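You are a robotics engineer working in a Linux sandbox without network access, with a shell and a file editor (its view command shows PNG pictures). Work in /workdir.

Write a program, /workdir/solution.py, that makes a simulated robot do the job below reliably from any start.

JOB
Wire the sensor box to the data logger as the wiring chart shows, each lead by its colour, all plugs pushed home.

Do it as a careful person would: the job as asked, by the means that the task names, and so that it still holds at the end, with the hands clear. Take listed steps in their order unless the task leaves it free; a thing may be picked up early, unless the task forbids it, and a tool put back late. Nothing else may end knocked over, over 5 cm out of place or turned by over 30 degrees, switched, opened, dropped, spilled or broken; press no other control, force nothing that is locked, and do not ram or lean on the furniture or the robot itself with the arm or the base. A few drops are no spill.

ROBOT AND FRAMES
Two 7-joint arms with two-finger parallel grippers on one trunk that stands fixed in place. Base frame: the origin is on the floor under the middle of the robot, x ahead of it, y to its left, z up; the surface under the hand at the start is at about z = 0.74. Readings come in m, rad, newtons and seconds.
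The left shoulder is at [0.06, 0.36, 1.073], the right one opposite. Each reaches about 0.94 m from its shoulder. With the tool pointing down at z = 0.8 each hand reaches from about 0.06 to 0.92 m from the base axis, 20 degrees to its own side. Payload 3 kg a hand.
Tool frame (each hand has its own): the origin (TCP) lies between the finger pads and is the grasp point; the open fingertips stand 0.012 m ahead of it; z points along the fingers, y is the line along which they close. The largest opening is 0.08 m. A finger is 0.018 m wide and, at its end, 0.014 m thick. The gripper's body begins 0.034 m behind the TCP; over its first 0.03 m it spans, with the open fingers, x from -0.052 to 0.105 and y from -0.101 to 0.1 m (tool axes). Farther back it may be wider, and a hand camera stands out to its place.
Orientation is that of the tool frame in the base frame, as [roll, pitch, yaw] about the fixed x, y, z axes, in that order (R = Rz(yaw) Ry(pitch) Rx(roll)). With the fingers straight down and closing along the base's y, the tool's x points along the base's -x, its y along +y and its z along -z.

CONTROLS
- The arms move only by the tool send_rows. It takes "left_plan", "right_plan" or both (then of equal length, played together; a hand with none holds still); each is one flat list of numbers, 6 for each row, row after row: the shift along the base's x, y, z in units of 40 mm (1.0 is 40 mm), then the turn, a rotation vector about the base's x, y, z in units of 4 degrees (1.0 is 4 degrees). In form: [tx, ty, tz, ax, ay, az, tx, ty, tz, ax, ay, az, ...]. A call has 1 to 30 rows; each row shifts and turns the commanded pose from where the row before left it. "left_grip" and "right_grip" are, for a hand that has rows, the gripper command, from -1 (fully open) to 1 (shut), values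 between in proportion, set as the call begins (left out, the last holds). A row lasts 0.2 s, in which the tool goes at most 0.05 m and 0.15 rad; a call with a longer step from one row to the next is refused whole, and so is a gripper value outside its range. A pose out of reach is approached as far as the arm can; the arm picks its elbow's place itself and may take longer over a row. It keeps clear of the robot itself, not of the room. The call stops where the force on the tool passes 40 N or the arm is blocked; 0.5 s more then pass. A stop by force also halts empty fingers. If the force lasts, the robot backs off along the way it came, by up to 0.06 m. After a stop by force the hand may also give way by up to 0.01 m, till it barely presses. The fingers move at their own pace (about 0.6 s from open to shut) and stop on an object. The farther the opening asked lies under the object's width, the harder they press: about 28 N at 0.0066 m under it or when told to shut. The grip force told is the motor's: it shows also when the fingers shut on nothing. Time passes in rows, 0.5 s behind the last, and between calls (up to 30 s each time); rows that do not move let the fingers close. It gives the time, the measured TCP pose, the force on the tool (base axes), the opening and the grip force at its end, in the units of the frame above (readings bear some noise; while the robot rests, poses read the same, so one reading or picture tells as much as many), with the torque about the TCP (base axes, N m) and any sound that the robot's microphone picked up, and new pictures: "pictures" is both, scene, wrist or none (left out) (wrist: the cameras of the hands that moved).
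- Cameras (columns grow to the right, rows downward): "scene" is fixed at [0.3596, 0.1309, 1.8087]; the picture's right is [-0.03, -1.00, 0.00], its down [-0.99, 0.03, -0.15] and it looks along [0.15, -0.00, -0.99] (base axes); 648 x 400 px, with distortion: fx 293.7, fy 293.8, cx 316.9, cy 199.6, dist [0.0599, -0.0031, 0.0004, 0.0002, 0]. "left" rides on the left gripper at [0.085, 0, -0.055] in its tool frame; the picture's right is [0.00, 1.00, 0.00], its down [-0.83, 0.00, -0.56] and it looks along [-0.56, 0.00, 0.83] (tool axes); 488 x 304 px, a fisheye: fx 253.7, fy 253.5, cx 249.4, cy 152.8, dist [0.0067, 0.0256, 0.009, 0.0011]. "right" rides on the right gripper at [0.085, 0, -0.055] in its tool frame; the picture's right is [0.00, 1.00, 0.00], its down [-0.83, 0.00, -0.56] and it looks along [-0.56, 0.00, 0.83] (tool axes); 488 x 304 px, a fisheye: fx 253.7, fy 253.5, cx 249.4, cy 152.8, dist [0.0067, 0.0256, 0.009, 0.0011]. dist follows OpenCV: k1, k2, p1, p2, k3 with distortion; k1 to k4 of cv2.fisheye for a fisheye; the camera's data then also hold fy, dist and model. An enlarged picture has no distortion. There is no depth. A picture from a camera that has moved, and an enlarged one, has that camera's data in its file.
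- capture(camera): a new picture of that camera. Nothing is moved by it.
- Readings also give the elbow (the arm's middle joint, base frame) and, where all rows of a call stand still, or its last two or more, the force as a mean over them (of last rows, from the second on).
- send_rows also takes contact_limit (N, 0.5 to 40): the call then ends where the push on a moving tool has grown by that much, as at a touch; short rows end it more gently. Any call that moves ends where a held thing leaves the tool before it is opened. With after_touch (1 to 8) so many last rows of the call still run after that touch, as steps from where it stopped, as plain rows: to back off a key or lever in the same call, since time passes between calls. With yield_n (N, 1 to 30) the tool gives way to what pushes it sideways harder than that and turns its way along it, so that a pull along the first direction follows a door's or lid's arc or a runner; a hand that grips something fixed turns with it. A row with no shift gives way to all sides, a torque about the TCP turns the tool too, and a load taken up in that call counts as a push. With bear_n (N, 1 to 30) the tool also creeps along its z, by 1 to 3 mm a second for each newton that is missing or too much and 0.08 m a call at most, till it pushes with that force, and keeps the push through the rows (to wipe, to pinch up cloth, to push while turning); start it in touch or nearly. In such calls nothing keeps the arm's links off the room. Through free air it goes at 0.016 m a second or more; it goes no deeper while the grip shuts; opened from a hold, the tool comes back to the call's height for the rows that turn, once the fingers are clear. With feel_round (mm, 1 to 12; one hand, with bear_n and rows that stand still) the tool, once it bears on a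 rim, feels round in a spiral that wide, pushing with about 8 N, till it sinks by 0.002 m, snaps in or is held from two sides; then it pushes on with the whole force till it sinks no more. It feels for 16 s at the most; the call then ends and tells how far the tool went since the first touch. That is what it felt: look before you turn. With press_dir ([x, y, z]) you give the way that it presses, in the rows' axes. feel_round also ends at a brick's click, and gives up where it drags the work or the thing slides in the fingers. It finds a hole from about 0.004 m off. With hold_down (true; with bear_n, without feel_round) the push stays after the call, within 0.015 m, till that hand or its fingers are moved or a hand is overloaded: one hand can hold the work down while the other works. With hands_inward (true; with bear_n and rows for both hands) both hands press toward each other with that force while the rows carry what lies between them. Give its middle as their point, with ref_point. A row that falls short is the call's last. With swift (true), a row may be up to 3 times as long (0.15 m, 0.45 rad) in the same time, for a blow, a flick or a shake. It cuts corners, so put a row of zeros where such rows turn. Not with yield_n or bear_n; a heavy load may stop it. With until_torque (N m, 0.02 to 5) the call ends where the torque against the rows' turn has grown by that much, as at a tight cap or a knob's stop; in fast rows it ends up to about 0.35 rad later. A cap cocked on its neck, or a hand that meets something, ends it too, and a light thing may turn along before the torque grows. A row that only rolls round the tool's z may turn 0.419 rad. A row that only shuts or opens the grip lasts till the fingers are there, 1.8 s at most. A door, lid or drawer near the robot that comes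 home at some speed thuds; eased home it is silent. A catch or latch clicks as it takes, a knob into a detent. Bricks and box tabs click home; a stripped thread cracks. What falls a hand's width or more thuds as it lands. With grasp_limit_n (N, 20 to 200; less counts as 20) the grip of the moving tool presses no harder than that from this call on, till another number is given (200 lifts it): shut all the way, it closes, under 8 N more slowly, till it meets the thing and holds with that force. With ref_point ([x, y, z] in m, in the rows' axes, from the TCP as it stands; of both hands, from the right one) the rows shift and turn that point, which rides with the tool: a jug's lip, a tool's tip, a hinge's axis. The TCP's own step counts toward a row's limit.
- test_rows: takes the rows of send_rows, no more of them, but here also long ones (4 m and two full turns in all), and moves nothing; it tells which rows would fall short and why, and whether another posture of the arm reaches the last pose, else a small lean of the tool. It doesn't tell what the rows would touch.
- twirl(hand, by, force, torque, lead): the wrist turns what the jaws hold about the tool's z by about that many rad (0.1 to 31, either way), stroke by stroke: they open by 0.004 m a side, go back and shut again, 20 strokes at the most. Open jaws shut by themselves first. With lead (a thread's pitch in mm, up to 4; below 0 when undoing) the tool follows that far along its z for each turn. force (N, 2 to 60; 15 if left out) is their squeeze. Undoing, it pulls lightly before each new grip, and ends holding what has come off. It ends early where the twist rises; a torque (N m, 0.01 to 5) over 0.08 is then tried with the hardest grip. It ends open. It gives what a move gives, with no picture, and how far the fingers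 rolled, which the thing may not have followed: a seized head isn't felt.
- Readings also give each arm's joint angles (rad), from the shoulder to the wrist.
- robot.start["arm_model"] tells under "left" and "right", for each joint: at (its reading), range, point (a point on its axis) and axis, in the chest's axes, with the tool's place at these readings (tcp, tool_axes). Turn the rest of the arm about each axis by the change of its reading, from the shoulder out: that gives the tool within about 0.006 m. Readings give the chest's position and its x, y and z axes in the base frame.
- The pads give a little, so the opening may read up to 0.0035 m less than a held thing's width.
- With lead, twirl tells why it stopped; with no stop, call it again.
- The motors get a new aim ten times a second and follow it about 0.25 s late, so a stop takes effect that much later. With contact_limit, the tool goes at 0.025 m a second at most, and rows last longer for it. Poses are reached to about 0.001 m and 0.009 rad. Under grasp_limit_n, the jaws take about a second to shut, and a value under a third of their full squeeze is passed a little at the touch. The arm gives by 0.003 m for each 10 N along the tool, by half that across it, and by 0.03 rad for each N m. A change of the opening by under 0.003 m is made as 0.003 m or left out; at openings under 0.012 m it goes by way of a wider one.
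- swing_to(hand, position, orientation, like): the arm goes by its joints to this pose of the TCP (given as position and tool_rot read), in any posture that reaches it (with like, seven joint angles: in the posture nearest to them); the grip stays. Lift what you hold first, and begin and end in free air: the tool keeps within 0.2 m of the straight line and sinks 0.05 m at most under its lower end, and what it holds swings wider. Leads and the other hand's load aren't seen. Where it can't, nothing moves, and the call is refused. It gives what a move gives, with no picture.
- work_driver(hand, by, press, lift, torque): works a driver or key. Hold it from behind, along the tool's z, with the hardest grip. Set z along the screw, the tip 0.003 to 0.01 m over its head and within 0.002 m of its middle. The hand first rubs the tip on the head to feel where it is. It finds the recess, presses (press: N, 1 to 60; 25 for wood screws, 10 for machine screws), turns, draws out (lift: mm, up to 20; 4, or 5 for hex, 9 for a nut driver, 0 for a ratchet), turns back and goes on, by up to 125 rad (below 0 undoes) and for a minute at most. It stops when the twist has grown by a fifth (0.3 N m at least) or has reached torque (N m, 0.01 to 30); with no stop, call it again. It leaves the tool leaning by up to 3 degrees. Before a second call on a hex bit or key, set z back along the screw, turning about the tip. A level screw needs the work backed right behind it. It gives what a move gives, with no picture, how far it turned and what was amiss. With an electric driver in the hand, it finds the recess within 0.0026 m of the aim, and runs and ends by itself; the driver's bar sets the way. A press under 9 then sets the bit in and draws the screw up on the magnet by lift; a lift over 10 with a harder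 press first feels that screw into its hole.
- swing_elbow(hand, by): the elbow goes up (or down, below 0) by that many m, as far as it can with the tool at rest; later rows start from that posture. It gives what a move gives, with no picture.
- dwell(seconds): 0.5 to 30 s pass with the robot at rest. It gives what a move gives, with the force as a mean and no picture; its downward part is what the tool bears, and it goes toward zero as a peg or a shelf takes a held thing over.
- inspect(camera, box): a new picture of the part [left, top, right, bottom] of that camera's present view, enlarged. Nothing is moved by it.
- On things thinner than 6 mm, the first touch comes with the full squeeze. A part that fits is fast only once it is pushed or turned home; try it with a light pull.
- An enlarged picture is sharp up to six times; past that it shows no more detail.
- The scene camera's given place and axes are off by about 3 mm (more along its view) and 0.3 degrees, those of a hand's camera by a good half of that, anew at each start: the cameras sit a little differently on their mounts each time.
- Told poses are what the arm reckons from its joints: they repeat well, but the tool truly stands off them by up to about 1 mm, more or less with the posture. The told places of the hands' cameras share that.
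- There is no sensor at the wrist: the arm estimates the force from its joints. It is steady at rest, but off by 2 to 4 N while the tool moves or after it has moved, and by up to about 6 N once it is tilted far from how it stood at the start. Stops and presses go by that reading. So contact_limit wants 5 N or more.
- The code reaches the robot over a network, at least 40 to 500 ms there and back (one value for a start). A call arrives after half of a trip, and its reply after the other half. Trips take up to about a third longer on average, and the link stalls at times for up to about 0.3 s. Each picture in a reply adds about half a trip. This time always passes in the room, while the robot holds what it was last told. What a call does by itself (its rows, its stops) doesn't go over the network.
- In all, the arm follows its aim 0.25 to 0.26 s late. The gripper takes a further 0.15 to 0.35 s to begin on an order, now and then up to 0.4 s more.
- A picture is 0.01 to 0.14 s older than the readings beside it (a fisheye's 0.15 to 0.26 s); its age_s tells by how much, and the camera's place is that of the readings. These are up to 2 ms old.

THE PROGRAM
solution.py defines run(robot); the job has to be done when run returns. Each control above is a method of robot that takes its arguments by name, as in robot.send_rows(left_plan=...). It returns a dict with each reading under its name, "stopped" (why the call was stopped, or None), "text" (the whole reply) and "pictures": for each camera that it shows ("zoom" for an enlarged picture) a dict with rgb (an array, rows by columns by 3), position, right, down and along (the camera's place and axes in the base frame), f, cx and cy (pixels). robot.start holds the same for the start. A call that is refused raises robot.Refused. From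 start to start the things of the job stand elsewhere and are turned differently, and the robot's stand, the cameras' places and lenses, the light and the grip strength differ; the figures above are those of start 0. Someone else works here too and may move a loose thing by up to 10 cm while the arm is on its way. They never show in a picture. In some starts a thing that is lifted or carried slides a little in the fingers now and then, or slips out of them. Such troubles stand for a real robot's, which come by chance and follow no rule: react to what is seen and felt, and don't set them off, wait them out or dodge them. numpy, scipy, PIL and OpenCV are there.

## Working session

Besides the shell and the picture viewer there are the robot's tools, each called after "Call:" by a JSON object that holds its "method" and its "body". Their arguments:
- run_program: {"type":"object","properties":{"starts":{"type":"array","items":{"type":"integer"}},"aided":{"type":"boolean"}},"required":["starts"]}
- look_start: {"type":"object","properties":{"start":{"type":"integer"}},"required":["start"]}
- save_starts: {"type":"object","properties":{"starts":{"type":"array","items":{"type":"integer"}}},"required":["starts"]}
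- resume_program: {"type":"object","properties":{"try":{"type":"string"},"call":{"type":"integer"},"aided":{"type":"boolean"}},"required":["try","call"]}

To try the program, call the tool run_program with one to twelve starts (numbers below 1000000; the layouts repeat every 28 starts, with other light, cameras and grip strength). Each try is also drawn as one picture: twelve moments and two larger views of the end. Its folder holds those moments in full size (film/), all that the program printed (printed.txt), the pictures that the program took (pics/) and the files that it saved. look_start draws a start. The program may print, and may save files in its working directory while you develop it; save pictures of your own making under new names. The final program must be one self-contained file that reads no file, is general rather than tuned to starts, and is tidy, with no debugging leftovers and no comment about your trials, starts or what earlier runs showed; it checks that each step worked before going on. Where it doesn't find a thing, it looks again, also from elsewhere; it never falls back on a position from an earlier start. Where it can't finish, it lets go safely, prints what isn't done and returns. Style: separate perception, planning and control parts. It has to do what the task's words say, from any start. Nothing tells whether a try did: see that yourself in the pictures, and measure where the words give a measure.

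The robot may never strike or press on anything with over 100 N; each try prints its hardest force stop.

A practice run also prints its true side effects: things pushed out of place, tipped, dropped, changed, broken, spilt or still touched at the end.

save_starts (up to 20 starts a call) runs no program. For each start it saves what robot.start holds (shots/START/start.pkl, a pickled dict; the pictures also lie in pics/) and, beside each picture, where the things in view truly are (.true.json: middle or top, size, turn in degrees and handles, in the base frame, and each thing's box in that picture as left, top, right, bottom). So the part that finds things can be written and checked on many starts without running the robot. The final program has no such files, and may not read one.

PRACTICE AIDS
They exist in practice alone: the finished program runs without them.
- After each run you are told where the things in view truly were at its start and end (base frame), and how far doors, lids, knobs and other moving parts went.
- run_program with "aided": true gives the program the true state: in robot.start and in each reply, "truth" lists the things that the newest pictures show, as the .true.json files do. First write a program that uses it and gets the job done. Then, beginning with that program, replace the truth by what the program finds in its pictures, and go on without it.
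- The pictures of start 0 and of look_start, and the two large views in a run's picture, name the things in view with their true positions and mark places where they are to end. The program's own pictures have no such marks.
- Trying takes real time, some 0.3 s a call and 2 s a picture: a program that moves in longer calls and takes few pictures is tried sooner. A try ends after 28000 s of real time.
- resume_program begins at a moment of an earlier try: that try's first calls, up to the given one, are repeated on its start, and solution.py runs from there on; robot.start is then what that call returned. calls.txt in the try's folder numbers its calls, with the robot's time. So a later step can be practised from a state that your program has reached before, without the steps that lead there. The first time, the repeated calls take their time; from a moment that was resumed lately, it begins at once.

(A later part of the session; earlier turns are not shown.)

Call:
{"method": "run_program", "body": {"starts": [16,17,18,19,20,23,24,25]}}

```text
start 16: the program ran to its end; ended at 953 s after 594 calls; force stops 0; side effects: none; picture: runs/023_start16/film.png
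truly, at the start (base frame, m): red lead middle [0.425, 0.074, 0.743]; red plug middle [0.429, 0.332, 0.747], turned -94.0 degrees; red plug middle [0.42, -0.185, 0.747], turned -87.0 degrees; yellow lead middle [0.272, 0.042, 0.743]; yellow plug middle [0.284, 0.301, 0.747], turned -94.0 degrees; yellow plug middle [0.26, -0.216, 0.747], turned -89.0 degrees; white lead middle [0.376, 0.066, 0.743]; white plug middle [0.383, 0.324, 0.747], turned -72.0 degrees; white plug middle [0.37, -0.192, 0.747], turned -88.0 degrees; green lead middle [0.497, 0.054, 0.743]; green plug middle [0.486, 0.313, 0.747], turned -74.0 degrees; green plug middle [0.509, -0.204, 0.747], turned -80.0 degrees; blue lead middle [0.319, 0.064, 0.743]; blue plug middle [0.324, 0.322, 0.747], turned -84.0 degrees; blue plug middle [0.314, -0.195, 0.747], turned -85.0 degrees; coil condenser middle [0.5, 0.423, 0.819], turned -180.0 degrees
truly, at the end (base frame, m): red lead middle [0.433, 0.088, 0.757]; red plug middle [0.531, 0.262, 0.78], turned -103.0 degrees; red plug middle [0.531, -0.096, 0.78], turned -117.0 degrees; yellow lead middle [0.402, 0.11, 0.758]; yellow plug middle [0.531, 0.219, 0.78], turned -106.0 degrees; yellow plug middle [0.531, -0.01, 0.78], turned -116.0 degrees; white lead middle [0.431, -0.001, 0.76]; white plug middle [0.531, 0.176, 0.78], turned -69.0 degrees; white plug middle [0.531, -0.182, 0.78], turned -105.0 degrees; green lead middle [0.424, 0.078, 0.755]; green plug middle [0.531, 0.133, 0.78], turned -74.0 degrees; green plug middle [0.531, -0.053, 0.78], turned -101.0 degrees; blue lead middle [0.402, -0.017, 0.757]; blue plug middle [0.531, 0.09, 0.78], turned -76.0 degrees; blue plug middle [0.531, -0.139, 0.78], turned -109.0 degrees; dropping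 funnel middle [0.38, 0.419, 0.808], turned -180.0 degrees
g90 g125 g180 G g90 G r0 R w0 W W!(pose is now the measured one) W R B B Y Y!( no way there; nothing moved) y0!( no way there; nothing moved) y0!( no way there; nothing moved) y45 y0 Y

start 17: the program ran to its end; ended at 1088 s after 638 calls; force stops 0; side effects: none; picture: runs/023_start17/film.png
truly, at the start (base frame, m): red lead middle [0.555, 0.155, 0.743]; red plug middle [0.555, 0.414, 0.747], turned -93.0 degrees; red plug middle [0.555, -0.103, 0.747], turned -86.0 degrees; yellow lead middle [0.33, 0.146, 0.743]; yellow plug middle [0.334, 0.405, 0.747], turned -92.0 degrees; yellow plug middle [0.326, -0.112, 0.747], turned -87.0 degrees; white lead middle [0.454, 0.121, 0.743]; white plug middle [0.44, 0.379, 0.747], turned -67.0 degrees; white plug middle [0.468, -0.137, 0.747], turned -84.0 degrees; green lead middle [0.511, 0.141, 0.743]; green plug middle [0.513, 0.4, 0.747], turned -77.0 degrees; green plug middle [0.509, -0.117, 0.747], turned -83.0 degrees; blue lead middle [0.397, 0.131, 0.743]; blue plug middle [0.399, 0.389, 0.747], turned -83.0 degrees; blue plug middle [0.394, -0.128, 0.747], turned -85.0 degrees; coil condenser middle [0.55, 0.522, 0.819], turned 180.0 degrees
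truly, at the end (base frame, m): red lead middle [0.483, 0.186, 0.756]; red plug middle [0.581, 0.362, 0.78], turned 78.0 degrees; red plug middle [0.581, 0.004, 0.78], turned -108.0 degrees; yellow lead middle [0.451, 0.209, 0.759]; yellow plug middle [0.581, 0.319, 0.78], turned 156.0 degrees; yellow plug middle [0.581, 0.09, 0.78], turned -93.0 degrees; white lead middle [0.48, 0.098, 0.759]; white plug middle [0.581, 0.276, 0.78], turned -42.0 degrees; white plug middle [0.581, -0.082, 0.78], turned -104.0 degrees; green lead middle [0.464, 0.14, 0.756]; green plug middle [0.581, 0.233, 0.78], turned -74.0 degrees; green plug middle [0.581, 0.047, 0.78], turned -86.0 degrees; blue lead middle [0.459, 0.103, 0.758]; blue plug middle [0.581, 0.19, 0.78], turned -18.0 degrees; blue plug middle [0.581, -0.039, 0.78], turned -110.0 degrees; dropping funnel middle [0.43, 0.519, 0.808], turned 180.0 degrees
r90 r180 r0 r90!(fingers did not get the plug) g90 g90!(pose is now the measured one) g125 r0 R R g90 G W W B b90 B G Y Y!(e arm cannot follow the path) y0 Y

start 18: the program ran to its end; ended at 1012 s after 526 calls; force stops 0; side effects: none; picture: runs/023_start18/film.png
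truly, at the start (base frame, m): red lead middle [0.466, 0.122, 0.743]; red plug middle [0.465, 0.38, 0.747], turned -93.0 degrees; red plug middle [0.467, -0.137, 0.747], turned -86.0 degrees; yellow lead middle [0.32, 0.08, 0.743]; yellow plug middle [0.328, 0.339, 0.747], turned -93.0 degrees; yellow plug middle [0.312, -0.178, 0.747], turned -88.0 degrees; white lead middle [0.423, 0.102, 0.743]; white plug middle [0.426, 0.36, 0.747], turned -71.0 degrees; white plug middle [0.421, -0.157, 0.747], turned -87.0 degrees; green lead middle [0.56, 0.035, 0.743]; green plug middle [0.54, 0.292, 0.747], turned -72.0 degrees; green plug middle [0.579, -0.223, 0.747], turned -78.0 degrees; blue lead middle [0.379, 0.092, 0.743]; blue plug middle [0.367, 0.35, 0.747], turned -80.0 degrees; blue plug middle [0.39, -0.167, 0.747], turned -82.0 degrees; coil condenser middle [0.55, 0.473, 0.819], turned -180.0 degrees
truly, at the end (base frame, m): red lead middle [0.483, 0.132, 0.756]; red plug middle [0.581, 0.312, 0.78], turned -38.0 degrees; red plug middle [0.581, -0.046, 0.78], turned 132.0 degrees; yellow lead middle [0.452, 0.16, 0.758]; yellow plug middle [0.581, 0.269, 0.78], turned 153.0 degrees; yellow plug middle [0.581, 0.04, 0.78], turned -160.0 degrees; white lead middle [0.48, 0.05, 0.757]; white plug middle [0.581, 0.226, 0.78], turned 28.0 degrees; white plug middle [0.581, -0.132, 0.78], turned 160.0 degrees; green lead middle [0.466, 0.078, 0.757]; green plug middle [0.581, 0.183, 0.78], turned 90.0 degrees; green plug middle [0.581, -0.003, 0.78], turned 120.0 degrees; blue lead middle [0.452, 0.033, 0.757]; blue plug middle [0.581, 0.14, 0.78], turned 2.0 degrees; blue plug middle [0.581, -0.089, 0.78], turned -100.0 degrees; dropping funnel middle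 [0.43, 0.469, 0.808], turned -180.0 degrees
g90 g90 G r0 R r125 R w90 W W G B B Y Y

start 19: the program ran to its end; ended at 874 s after 590 calls; force stops 0; side effects: none; picture: runs/023_start19/film.png
truly, at the start (base frame, m): red lead middle [0.53, 0.071, 0.743]; red plug middle [0.536, 0.33, 0.747], turned -94.0 degrees; red plug middle [0.523, -0.187, 0.747], turned -87.0 degrees; yellow lead middle [0.393, 0.045, 0.743]; yellow plug middle [0.385, 0.304, 0.747], turned -90.0 degrees; yellow plug middle [0.402, -0.213, 0.747], turned -84.0 degrees; white lead middle [0.478, 0.093, 0.743]; white plug middle [0.472, 0.352, 0.747], turned -69.0 degrees; white plug middle [0.484, -0.165, 0.747], turned -85.0 degrees; green lead middle [0.583, 0.081, 0.743]; green plug middle [0.603, 0.339, 0.747], turned -81.0 degrees; green plug middle [0.563, -0.177, 0.747], turned -87.0 degrees; blue lead middle [0.435, 0.124, 0.743]; blue plug middle [0.435, 0.383, 0.747], turned -83.0 degrees; blue plug middle [0.436, -0.134, 0.747], turned -84.0 degrees; long roller middle [0.519, -0.277, 0.758], turned -90.0 degrees
truly, at the end (base frame, m): red lead middle [0.532, 0.135, 0.756]; red plug middle [0.631, 0.312, 0.78], turned -4.0 degrees; red plug middle [0.631, -0.046, 0.78], turned -113.0 degrees; yellow lead middle [0.501, 0.159, 0.759]; yellow plug middle [0.631, 0.269, 0.78], turned -174.0 degrees; yellow plug middle [0.631, 0.04, 0.78], turned -115.0 degrees; white lead middle [0.531, 0.051, 0.761]; white plug middle [0.631, 0.226, 0.78], turned 43.0 degrees; white plug middle [0.631, -0.132, 0.78], turned -162.0 degrees; green lead middle [0.508, 0.111, 0.756]; green plug middle [0.631, 0.183, 0.78], turned 14.0 degrees; green plug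 middle [0.631, -0.003, 0.78], turned -137.0 degrees; blue lead middle [0.501, 0.033, 0.757]; blue plug middle [0.631, 0.14, 0.78], turned -103.0 degrees; blue plug middle [0.631, -0.089, 0.78], turned -108.0 degrees; dropping funnel middle [0.48, 0.469, 0.808], turned -180.0 degrees
g125 g180 g90 G g90 G r90 R!( met something over the plug) R!( met something over the plug) r180!( met something over the plug) r0!( met something over the plug) R!( met something over the plug) r180 R R W!(ies otherwise than it seemed) W W B B Y Y

start 20: the program ran to its end; ended at 813 s after 531 calls; force stops 0; side effects: none; picture: runs/023_start20/film.png
truly, at the start (base frame, m): red lead middle [0.594, 0.119, 0.743]; red plug middle [0.6, 0.376, 0.747], turned -84.0 degrees; red plug middle [0.529, -0.127, 0.747], turned -154.0 degrees; yellow lead middle [0.387, 0.084, 0.743]; yellow plug middle [0.375, 0.342, 0.747], turned -89.0 degrees; yellow plug middle [0.4, -0.174, 0.747], turned -83.0 degrees; white lead middle [0.467, 0.078, 0.743]; white plug middle [0.463, 0.337, 0.747], turned -69.0 degrees; white plug middle [0.472, -0.18, 0.747], turned -86.0 degrees; green lead middle [0.557, 0.136, 0.743]; green plug middle [0.536, 0.388, 0.747], turned -80.0 degrees; green plug middle [0.569, -0.115, 0.747], turned -78.0 degrees; blue lead middle [0.432, 0.112, 0.743]; blue plug middle [0.427, 0.37, 0.747], turned -82.0 degrees; blue plug middle [0.436, -0.147, 0.747], turned -83.0 degrees; dropping funnel middle [0.48, 0.469, 0.808], turned -180.0 degrees
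truly, at the end (base frame, m): red lead middle [0.532, 0.135, 0.756]; red plug middle [0.631, 0.312, 0.78], turned 22.0 degrees; red plug middle [0.631, -0.046, 0.78], turned -28.0 degrees; yellow lead middle [0.501, 0.159, 0.759]; yellow plug middle [0.631, 0.269, 0.78], turned -169.0 degrees; yellow plug middle [0.631, 0.04, 0.78], turned -177.0 degrees; white lead middle [0.531, 0.052, 0.759]; white plug middle [0.631, 0.226, 0.78], turned -136.0 degrees; white plug middle [0.631, -0.132, 0.78], turned 143.0 degrees; green lead middle [0.515, 0.106, 0.757]; green plug middle [0.631, 0.183, 0.78], turned -48.0 degrees; green plug middle [0.631, -0.003, 0.78], turned -166.0 degrees; blue lead middle [0.502, 0.034, 0.757]; blue plug middle [0.631, 0.14, 0.78], turned 77.0 degrees; blue plug middle [0.631, -0.089, 0.78], turned -127.0 degrees; dropping funnel middle [0.48, 0.469, 0.808], turned -180.0 degrees
r90 r90 g0 g90 G G R R W W B B Y Y!(the left hand fell short) Y!(the left hand fell short) y0 Y

start 23: the program ran to its end; ended at 968 s after 551 calls; force stops 0; side effects: none; picture: runs/023_start23/film.png
truly, at the start (base frame, m): red lead middle [0.574, 0.103, 0.743]; red plug middle [0.579, 0.361, 0.747], turned -94.0 degrees; red plug middle [0.569, -0.156, 0.747], turned -87.0 degrees; yellow lead middle [0.42, 0.16, 0.743]; yellow plug middle [0.422, 0.419, 0.747], turned -92.0 degrees; yellow plug middle [0.418, -0.098, 0.747], turned -86.0 degrees; white lead middle [0.521, 0.138, 0.743]; white plug middle [0.513, 0.396, 0.747], turned -68.0 degrees; white plug middle [0.529, -0.121, 0.747], turned -85.0 degrees; green lead middle [0.65, 0.112, 0.743]; green plug middle [0.655, 0.371, 0.747], turned -78.0 degrees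; green plug middle [0.646, -0.146, 0.747], turned -84.0 degrees; blue lead middle [0.472, 0.162, 0.743]; blue plug middle [0.474, 0.42, 0.747], turned -83.0 degrees; blue plug middle [0.47, -0.097, 0.747], turned -85.0 degrees; dropping funnel middle [0.53, 0.519, 0.808], turned 180.0 degrees
truly, at the end (base frame, m): red lead middle [0.583, 0.182, 0.756]; red plug middle [0.681, 0.362, 0.78], turned -176.0 degrees; red plug middle [0.681, 0.004, 0.78], turned -180.0 degrees; yellow lead middle [0.552, 0.21, 0.758]; yellow plug middle [0.681, 0.319, 0.78], turned -172.0 degrees; yellow plug middle [0.681, 0.09, 0.78], turned -141.0 degrees; white lead middle [0.581, 0.102, 0.759]; white plug middle [0.681, 0.276, 0.78], turned -141.0 degrees; white plug middle [0.681, -0.082, 0.78], turned -141.0 degrees; green lead middle [0.565, 0.157, 0.757]; green plug middle [0.681, 0.233, 0.78], turned 20.0 degrees; green plug middle [0.681, 0.047, 0.78], turned 115.0 degrees; blue lead middle [0.552, 0.083, 0.757]; blue plug middle [0.681, 0.19, 0.78], turned 84.0 degrees; blue plug middle [0.681, -0.039, 0.78], turned -153.0 degrees; dropping funnel middle [0.53, 0.519, 0.808], turned 180.0 degrees
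g180 g90 g180 g55 G g90 g90 G r90 R R W W B B Y Y

start 24: the program ran to its end; ended at 792 s after 529 calls; force stops 0; side effects: none; picture: runs/023_start24/film.png
truly, at the start (base frame, m): red lead middle [0.568, -0.035, 0.743]; red plug middle [0.56, 0.223, 0.747], turned -91.0 degrees; red plug middle [0.576, -0.294, 0.747], turned -84.0 degrees; yellow lead middle [0.433, 0.041, 0.743]; yellow plug middle [0.431, 0.3, 0.747], turned -91.0 degrees; yellow plug middle [0.434, -0.217, 0.747], turned -86.0 degrees; white lead middle [0.527, -0.004, 0.743]; white plug middle [0.527, 0.255, 0.747], turned -71.0 degrees; white plug middle [0.527, -0.262, 0.747], turned -87.0 degrees; green lead middle [0.635, -0.043, 0.743]; green plug middle [0.65, 0.215, 0.747], turned -80.0 degrees; green plug middle [0.62, -0.301, 0.747], turned -86.0 degrees; blue lead middle [0.47, -0.049, 0.743]; blue plug middle [0.474, 0.209, 0.747], turned -84.0 degrees; blue plug middle [0.466, -0.308, 0.747], turned -85.0 degrees; dropping funnel middle [0.53, 0.369, 0.808], turned -180.0 degrees
truly, at the end (base frame, m): red lead middle [0.583, 0.033, 0.756]; red plug middle [0.681, 0.212, 0.78], turned -173.0 degrees; red plug middle [0.681, -0.146, 0.78], turned -102.0 degrees; yellow lead middle [0.551, 0.059, 0.76]; yellow plug middle [0.681, 0.169, 0.78], turned -165.0 degrees; yellow plug middle [0.681, -0.06, 0.78], turned -141.0 degrees; white lead middle [0.583, -0.049, 0.756]; white plug middle [0.681, 0.126, 0.78], turned -48.0 degrees; white plug middle [0.681, -0.232, 0.78], turned 8.0 degrees; green lead middle [0.548, 0.0, 0.757]; green plug middle [0.681, 0.083, 0.78], turned 0.0 degrees; green plug middle [0.681, -0.103, 0.78], turned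 -149.0 degrees; blue lead middle [0.552, -0.064, 0.759]; blue plug middle [0.681, 0.04, 0.78], turned -32.0 degrees; blue plug middle [0.681, -0.189, 0.78], turned -4.0 degrees; long roller middle [0.449, -0.497, 0.758], turned -90.0 degrees
g90 g0 g90 g0 G G!( met something over the plug) G R R W W B B Y y55 Y

start 25: the program ran to its end; ended at 42 s after 26 calls; force stops 0; side effects: none; picture: runs/023_start25/film.png
truly, at the start (base frame, m): red lead middle [0.663, 0.034, 0.743]; red plug middle [0.712, 0.288, 0.747], turned -111.0 degrees; red plug middle [0.592, -0.212, 0.747], turned -113.0 degrees; yellow lead middle [0.489, -0.008, 0.743]; yellow plug middle [0.483, 0.25, 0.747], turned -90.0 degrees; yellow plug middle [0.497, -0.267, 0.747], turned -84.0 degrees; white lead middle [0.572, 0.012, 0.743]; white plug middle [0.575, 0.271, 0.747], turned -70.0 degrees; white plug middle [0.57, -0.246, 0.747], turned -87.0 degrees; green lead middle [0.63, -0.046, 0.743]; green plug middle [0.643, 0.212, 0.747], turned -80.0 degrees; green plug middle [0.618, -0.305, 0.747], turned -80.0 degrees; blue lead middle [0.537, -0.013, 0.743]; blue plug middle [0.535, 0.245, 0.747], turned -83.0 degrees; blue plug middle [0.538, -0.272, 0.747], turned -84.0 degrees; long roller middle [0.619, -0.377, 0.758], turned -90.0 degrees
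truly, at the end (base frame, m): red lead middle [0.663, 0.034, 0.743]; red plug middle [0.712, 0.288, 0.747], turned -111.0 degrees; red plug middle [0.592, -0.212, 0.747], turned -113.0 degrees; yellow lead middle [0.489, -0.008, 0.743]; yellow plug middle [0.483, 0.25, 0.747], turned -90.0 degrees; yellow plug middle [0.497, -0.267, 0.747], turned -84.0 degrees; white lead middle [0.572, 0.012, 0.743]; white plug middle [0.575, 0.271, 0.747], turned -70.0 degrees; white plug middle [0.57, -0.246, 0.747], turned -87.0 degrees; green lead middle [0.63, -0.046, 0.743]; green plug middle [0.643, 0.212, 0.747], turned -80.0 degrees; green plug middle [0.618, -0.305, 0.747], turned -80.0 degrees; blue lead middle [0.537, -0.013, 0.743]; blue plug middle [0.535, 0.245, 0.747], turned -83.0 degrees; blue plug middle [0.538, -0.272, 0.747], turned -84.0 degrees; long roller middle [0.499, -0.497, 0.758], turned -90.0 degrees
Not done: the sockets were not found
```

```bash
cd /workdir; cut -c1-200 runs/023_start25/log.txt; ls runs/023_start25/pics; cat src/b_see2.py
```

```text
   mount left [-0.0017  0.0008  0.0007]
   mount right [ 0.0032 -0.0001 -0.0011]
    2.4 r swing -> [ 0.3798 -0.52    1.1204] -20.1 -14.8 F [0.6, -0.5, -0.3] w 0.0799 q [-0.55 -0.46  0.08  2.37  0.    1.49 -0.13]  
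    4.3 l swing -> [0.4193 0.0395 1.1007] 0.0 12.2 F [0.4, -0.1, -0.9] w 0.0799 q [ 0.72 -0.3   0.04  2.36 -0.17  0.94  0.86]  
   boxes [0.73  0.125 0.74 ] [ 0.735 -0.145  0.74 ] 0.99766105 0.68740606
    8.7 l swing -> [0.6598 0.1251 0.9699] 0.0 11.8 F [-0.5, -0.7, -0.6] w 0.0799 q [ 0.55  0.32 -0.17  1.98 -0.04  0.65  0.42]  
    9.9 l rows 2  -> [0.6601 0.1244 0.9104] 0.0 12.0 F [0.7, -0.4, -0.9] w 0.0799 q [ 0.54  0.42 -0.16  2.   -0.02  0.53  0.42]  
   sockets [0.7342 0.1267 0.1418 0.043 ] 0.8819054
    13.6 l rows 2  -> [0.6599 0.1243 0.9697] 0.0 11.9 F [-0.1, -0.9, -1.6] w 0.0799 q [ 0.54  0.32 -0.17  1.98 -0.04  0.65  0.42]  
    16.4 l swing -> [0.3798 0.5197 1.1204] 20.0 -14.7 F [-0.8, -0.6, 0.0] w 0.0799 q [-0.55 -0.46  0.09  2.37  0.01  1.49 -0.13]  
    19.9 r swing -> [ 0.6657 -0.1457  0.9708] 0.0 12.0 F [1.2, -0.6, -0.1] w 0.0799 q [ 0.51  0.31 -0.17  1.99 -0.03  0.65  0.38]  
    21.9 r rows 2  -> [ 0.6646 -0.1445  0.9101] 0.0 12.0 F [1.0, 1.0, 0.0] w 0.0799 q [ 0.5   0.41 -0.16  2.02 -0.02  0.52  0.38]  
   sockets [ 0.7349 -0.1453  0.0181  0.043 ] 0.4388607
    25.7 r rows 2  -> [ 0.664  -0.1447  0.9695] 0.0 12.0 F [0.4, -0.6, -0.7] w 0.0799 q [ 0.51  0.31 -0.16  2.   -0.04  0.65  0.39]  
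    26.9 r swing -> [ 0.6951 -0.1355  0.97  ] 0.0 11.9 F [0.9, 0.5, 0.1] w 0.0799 q [ 0.49  0.4  -0.15  1.86 -0.02  0.69  0.37]  
    28.2 r rows 2  -> [ 0.6949 -0.1349  0.9104] 0.0 12.0 F [0.6, -0.2, 0.7] w 0.0799 q [ 0.48  0.49 -0.14  1.89 -0.01  0.57  0.37]  
   sockets [ 0.7352 -0.1452  0.0621  0.0431] 0.43203622
    31.8 r rows 2  -> [ 0.6946 -0.1354  0.9697] 0.0 12.0 F [1.2, 0.0, -0.5] w 0.0799 q [ 0.49  0.39 -0.15  1.86 -0.02  0.69  0.37]  
    33.3 r swing -> [ 0.6244 -0.1543  0.9703] 0.0 12.1 F [0.8, -0.6, -1.3] w 0.0799 q [ 0.52  0.2  -0.16  2.15 -0.08  0.6   0.42]  
    34.6 r rows 2  -> [ 0.6251 -0.1543  0.9102] 0.0 12.0 F [0.6, 0.2, -1.1] w 0.0799 q [ 0.5   0.31 -0.15  2.17 -0.06  0.46  0.42]  
   sockets [ 0.6994 -0.1504 -0.0374  0.0441] 0.24302669
    38.4 r rows 2  -> [ 0.6248 -0.1553  0.9704] 0.0 12.0 F [0.3, -0.4, -0.7] w 0.0799 q [ 0.51  0.2  -0.15  2.15 -0.08  0.6   0.42]  
    41.4 r swing -> [ 0.3801 -0.5202  1.1203] -20.1 -15.0 F [1.0, -0.5, 0.1] w 0.0799 q [-0.55 -0.45  0.09  2.36  0.    1.49 -0.13]  
000_left.json
000_left.png
000_right.json
000_right.png
000_scene.json
000_scene.png
005_left.json
005_left.png
010_zoom.json
010_zoom.png
018_zoom.json
018_zoom.png
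024_zoom.json
024_zoom.png
030_zoom.json
030_zoom.png


def find_boxes(view):
    """Roughly, the middle of the lower front edge of the sensor box and of the logger."""
    tones = Tones(view, 1.2)
    looks = {"logger": tones["black"], "sensor": tones["grey"] * (1 - tones["black"])}
    xs, ys = np.arange(0.35, 0.95, 0.005), np.arange(-0.6, 0.6, 0.005)
    feet = grid(TABLE * UP, [1, 0, 0], [0, 1, 0], xs, ys)

    def mean_at(image, offsets):
        return np.mean([view.sample(image, feet + offset) for offset in offsets], axis=0)

    span = np.linspace(-1, 1, 7) * (BOX_WIDTH / 2 - 0.008)
    shell = [(x, y, z) for y in span for x, z in ((0, 0.01), (0, 0.025), (0, 0.055), (0.03, BOX_HEIGHT), (0.15, BOX_HEIGHT))]
    ahead = [(x, y, 0) for y in span for x in (-0.005, -0.012)]
    beside = [(0.003, side * (BOX_WIDTH / 2 + gap), 0) for side in (1, -1) for gap in (0.008, 0.016)]
    scores = {name: mean_at(image, shell) - 0.4 * mean_at(image, ahead) - 0.2 * mean_at(image, beside)
              for name, image in looks.items()}
    logger = feet[np.unravel_index(np.argmax(scores["logger"]), feet.shape[:2])]
    apart = np.abs(feet - logger)
    scores["sensor"] *= (apart[..., 0] < 0.05) & (apart[..., 1] > BOX_WIDTH) & (apart[..., 1] < 1.5 * BOX_WIDTH)
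    sensor = feet[np.unravel_index(np.argmax(scores["sensor"]), feet.shape[:2])]
    note_value('boxes', sensor, logger, scores["sensor"].max(), scores["logger"].max())  #DBG
    return (sensor, logger) if min(score.max() for score in scores.values()) > 0.3 else None


def mouth_contrast(view, light, mouths, heading):
    """For each row of mouths, how much lighter their rims are than their insides."""
    angles = np.linspace(0, 2 * np.pi, 16, endpoint=False)
    circle = np.cos(angles)[:, None] * along(heading + 90)[..., None, :] + np.outer(np.sin(angles), UP)

    def ring(radius):
        points = mouths[:, :, None] + radius * np.reshape(circle, (-1, 1, len(angles), 3))
        return view.sample(light, points.reshape(len(mouths), -1, 3)).reshape(*mouths.shape[:2], -1)

    rise = ring(SOCKET_RADIUS + 0.0005) - ring(SOCKET_RADIUS - 0.0007)
    return np.tanh(2 * rise).mean(axis=2)


def lightness(view, sigma):
    return np.log(blurred(view.rgb.mean(axis=2), sigma) + 4.0)


def find_sockets(view, foot):
    """The five sockets of the box near foot, from left to right, or None."""
    def mouths(rows):
        middles = np.c_[rows[:, :2], np.full(len(rows), TABLE + SOCKET_HEIGHT)]
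        return middles[:, None] + np.arange(2, -3, -1)[:, None] * (rows[:, 3:] * along(rows[:, 2] + 90))[:, None]

    def score(rows):
        return mouth_contrast(view, light, mouths(rows), rows[:, 2]).mean(axis=1)

    light = lightness(view, 1.0)
    shifts = np.arange(-0.03, 0.0301, 0.001)
    rows = np.array([(foot[0] + dx, foot[1] + dy, heading, SOCKET_PITCH * size)
                     for dx in shifts for dy in shifts for heading in range(-4, 5, 2) for size in (0.98, 1, 1.02)])
    values = np.concatenate([score(part) for part in np.array_split(rows, 8)])
    light = lightness(view, 0.7)
    row, value = climb(score, rows[np.argmax(values)], (0.0005, 0.0005, 0.5, 0.0003), 30)
    note_value('sockets', row.round(4), value)  #DBG
    return [Socket(place, row[2]) for place in mouths(row[None])[0]] if value > 0.45 else None


def word_shape(patch):
    """The writing in a patch, cut out and brought to one size, so that words can be compared."""
    ink = np.abs(patch - np.median(patch))
    ink = ramp(ink / (np.percentile(ink, 99) + 1e-6), 0.2, 0.8)
    rows, columns = (np.flatnonzero((ink > 0.6).sum(axis=axis) >= 2) for axis in (1, 0))
    if min(len(rows), len(columns)) < 4:
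        return np.zeros(72 * 18)
    cut = ink[rows[0]:rows[-1] + 1, columns[0]:columns[-1] + 1].astype(np.float32)
    shape = blurred(cv2.resize(cut, (72, 18), interpolation=cv2.INTER_AREA), 1.0).ravel()
    shape -= shape.mean()
    return shape / (np.linalg.norm(shape) + 1e-9)


def read_labels(view, sockets):
    """The shape of the label over each socket."""
    grey = view.rgb.mean(axis=2).astype(np.float32)
    rows, columns = np.linspace(0.046, 0.017, 100), np.linspace(-0.49, 0.49, 150) * SOCKET_PITCH
    return np.array([word_shape(view.sample(grey, grid(socket.place, UP, along(socket.heading - 90), rows, columns)))
                     for socket in sockets])


def find_pills(chart):
    """The coloured fields of the chart's lead column: colour, middle and width, from the top down."""
    log = np.log(blurred(chart, 1.0) + 4.0)
    green, warm = log[..., 1] - (log[..., 0] + log[..., 2]) / 2, log[..., 0] - log[..., 2]
    paper = (log.mean(axis=2) > np.percentile(log.mean(axis=2), 60)) & (np.abs(green) < 0.06)
    green, warm = green - np.median(green[paper]), warm - np.median(warm[paper])
    pills = []
    for colour, (g, w) in CHROMA.items():
        g, w = g + 0.14, w - 0.08
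        share, astray = (green * g + warm * w) / (g * g + w * w), np.abs(green * w - warm * g) / (g * g + w * w)
        mask = ((share > 0.5) & (astray < 0.35 * share)).astype(np.uint8)
        mask = cv2.morphologyEx(mask, cv2.MORPH_CLOSE, np.ones((7, 7), np.uint8))
        blobs = [stats for stats in cv2.connectedComponentsWithStats(mask)[2][1:]
                 if 2 < stats[2] / stats[3] < 6 and stats[4] > 0.7 * stats[2] * stats[3]]
        if not blobs:
            return None
        left, top, width, height, _ = max(blobs, key=lambda stats: stats[4])
        pills.append((colour, np.array([left + (width - 1) / 2, top + (height - 1) / 2]), width))
    return sorted(pills, key=lambda pill: pill[1][1])


def read_chart(view, front, names, numbers):
    """For each colour, which of the labelled sockets of the sensor box and of the logger it joins."""
    slope = np.array([np.sin(CHART_LEAN), 0.0, np.cos(CHART_LEAN)])
    chart = view.sample(view.rgb, grid(front + [CHART_BEHIND, 0, 0], slope, [0, -1, 0],
                                       np.arange(0.42, 0.06, -0.001), np.arange(-0.35, 0.35, 0.001)))
    note_image('chart', chart)  #DBG
    pills = find_pills(chart)
    if pills is None:
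        return None
    grey = chart.mean(axis=2).astype(np.float32)
    colours, middles, widths = (list(values) for values in zip(*pills))
    best = (0.0, None)
    for white in range(5):
        rows = [row for row in range(5) if row != white]
        (down, first), error, *_ = np.polyfit(rows, np.c_[middles, widths], 1, full=True)
        if np.sqrt(error[:2].sum()) > 0.25 * down[1]:
            continue

        def words(left, right):
            patches = []
            for row in range(5):
                x, y, width = first + row * down
                u, v = np.meshgrid(x + width * np.linspace(left, right, 200), y + down[1] * np.linspace(-0.38, 0.38, 50))
                patches.append(cv2.remap(grey, u.astype(np.float32), v.astype(np.float32), cv2.INTER_LINEAR))
            return np.array([word_shape(patch) for patch in patches])

        likeness = [words(-1.8, -0.58) @ names.T, words(0.65, 1.3) @ numbers.T]
        note_value('chart', white, *[np.round(table.astype(float), 2).tolist() for table in likeness])  #DBG
        picks = [linear_sum_assignment(table, maximize=True)[1] for table in likeness]
        weakest = min(np.sort(table[range(5), pick])[1] for table, pick in zip(likeness, picks))
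        if weakest > best[0]:
            best = (weakest, dict(zip(colours[:white] + ["white"] + colours[white:], zip(*picks))))
    return best[1] if best[0] > 0.65 else None
```

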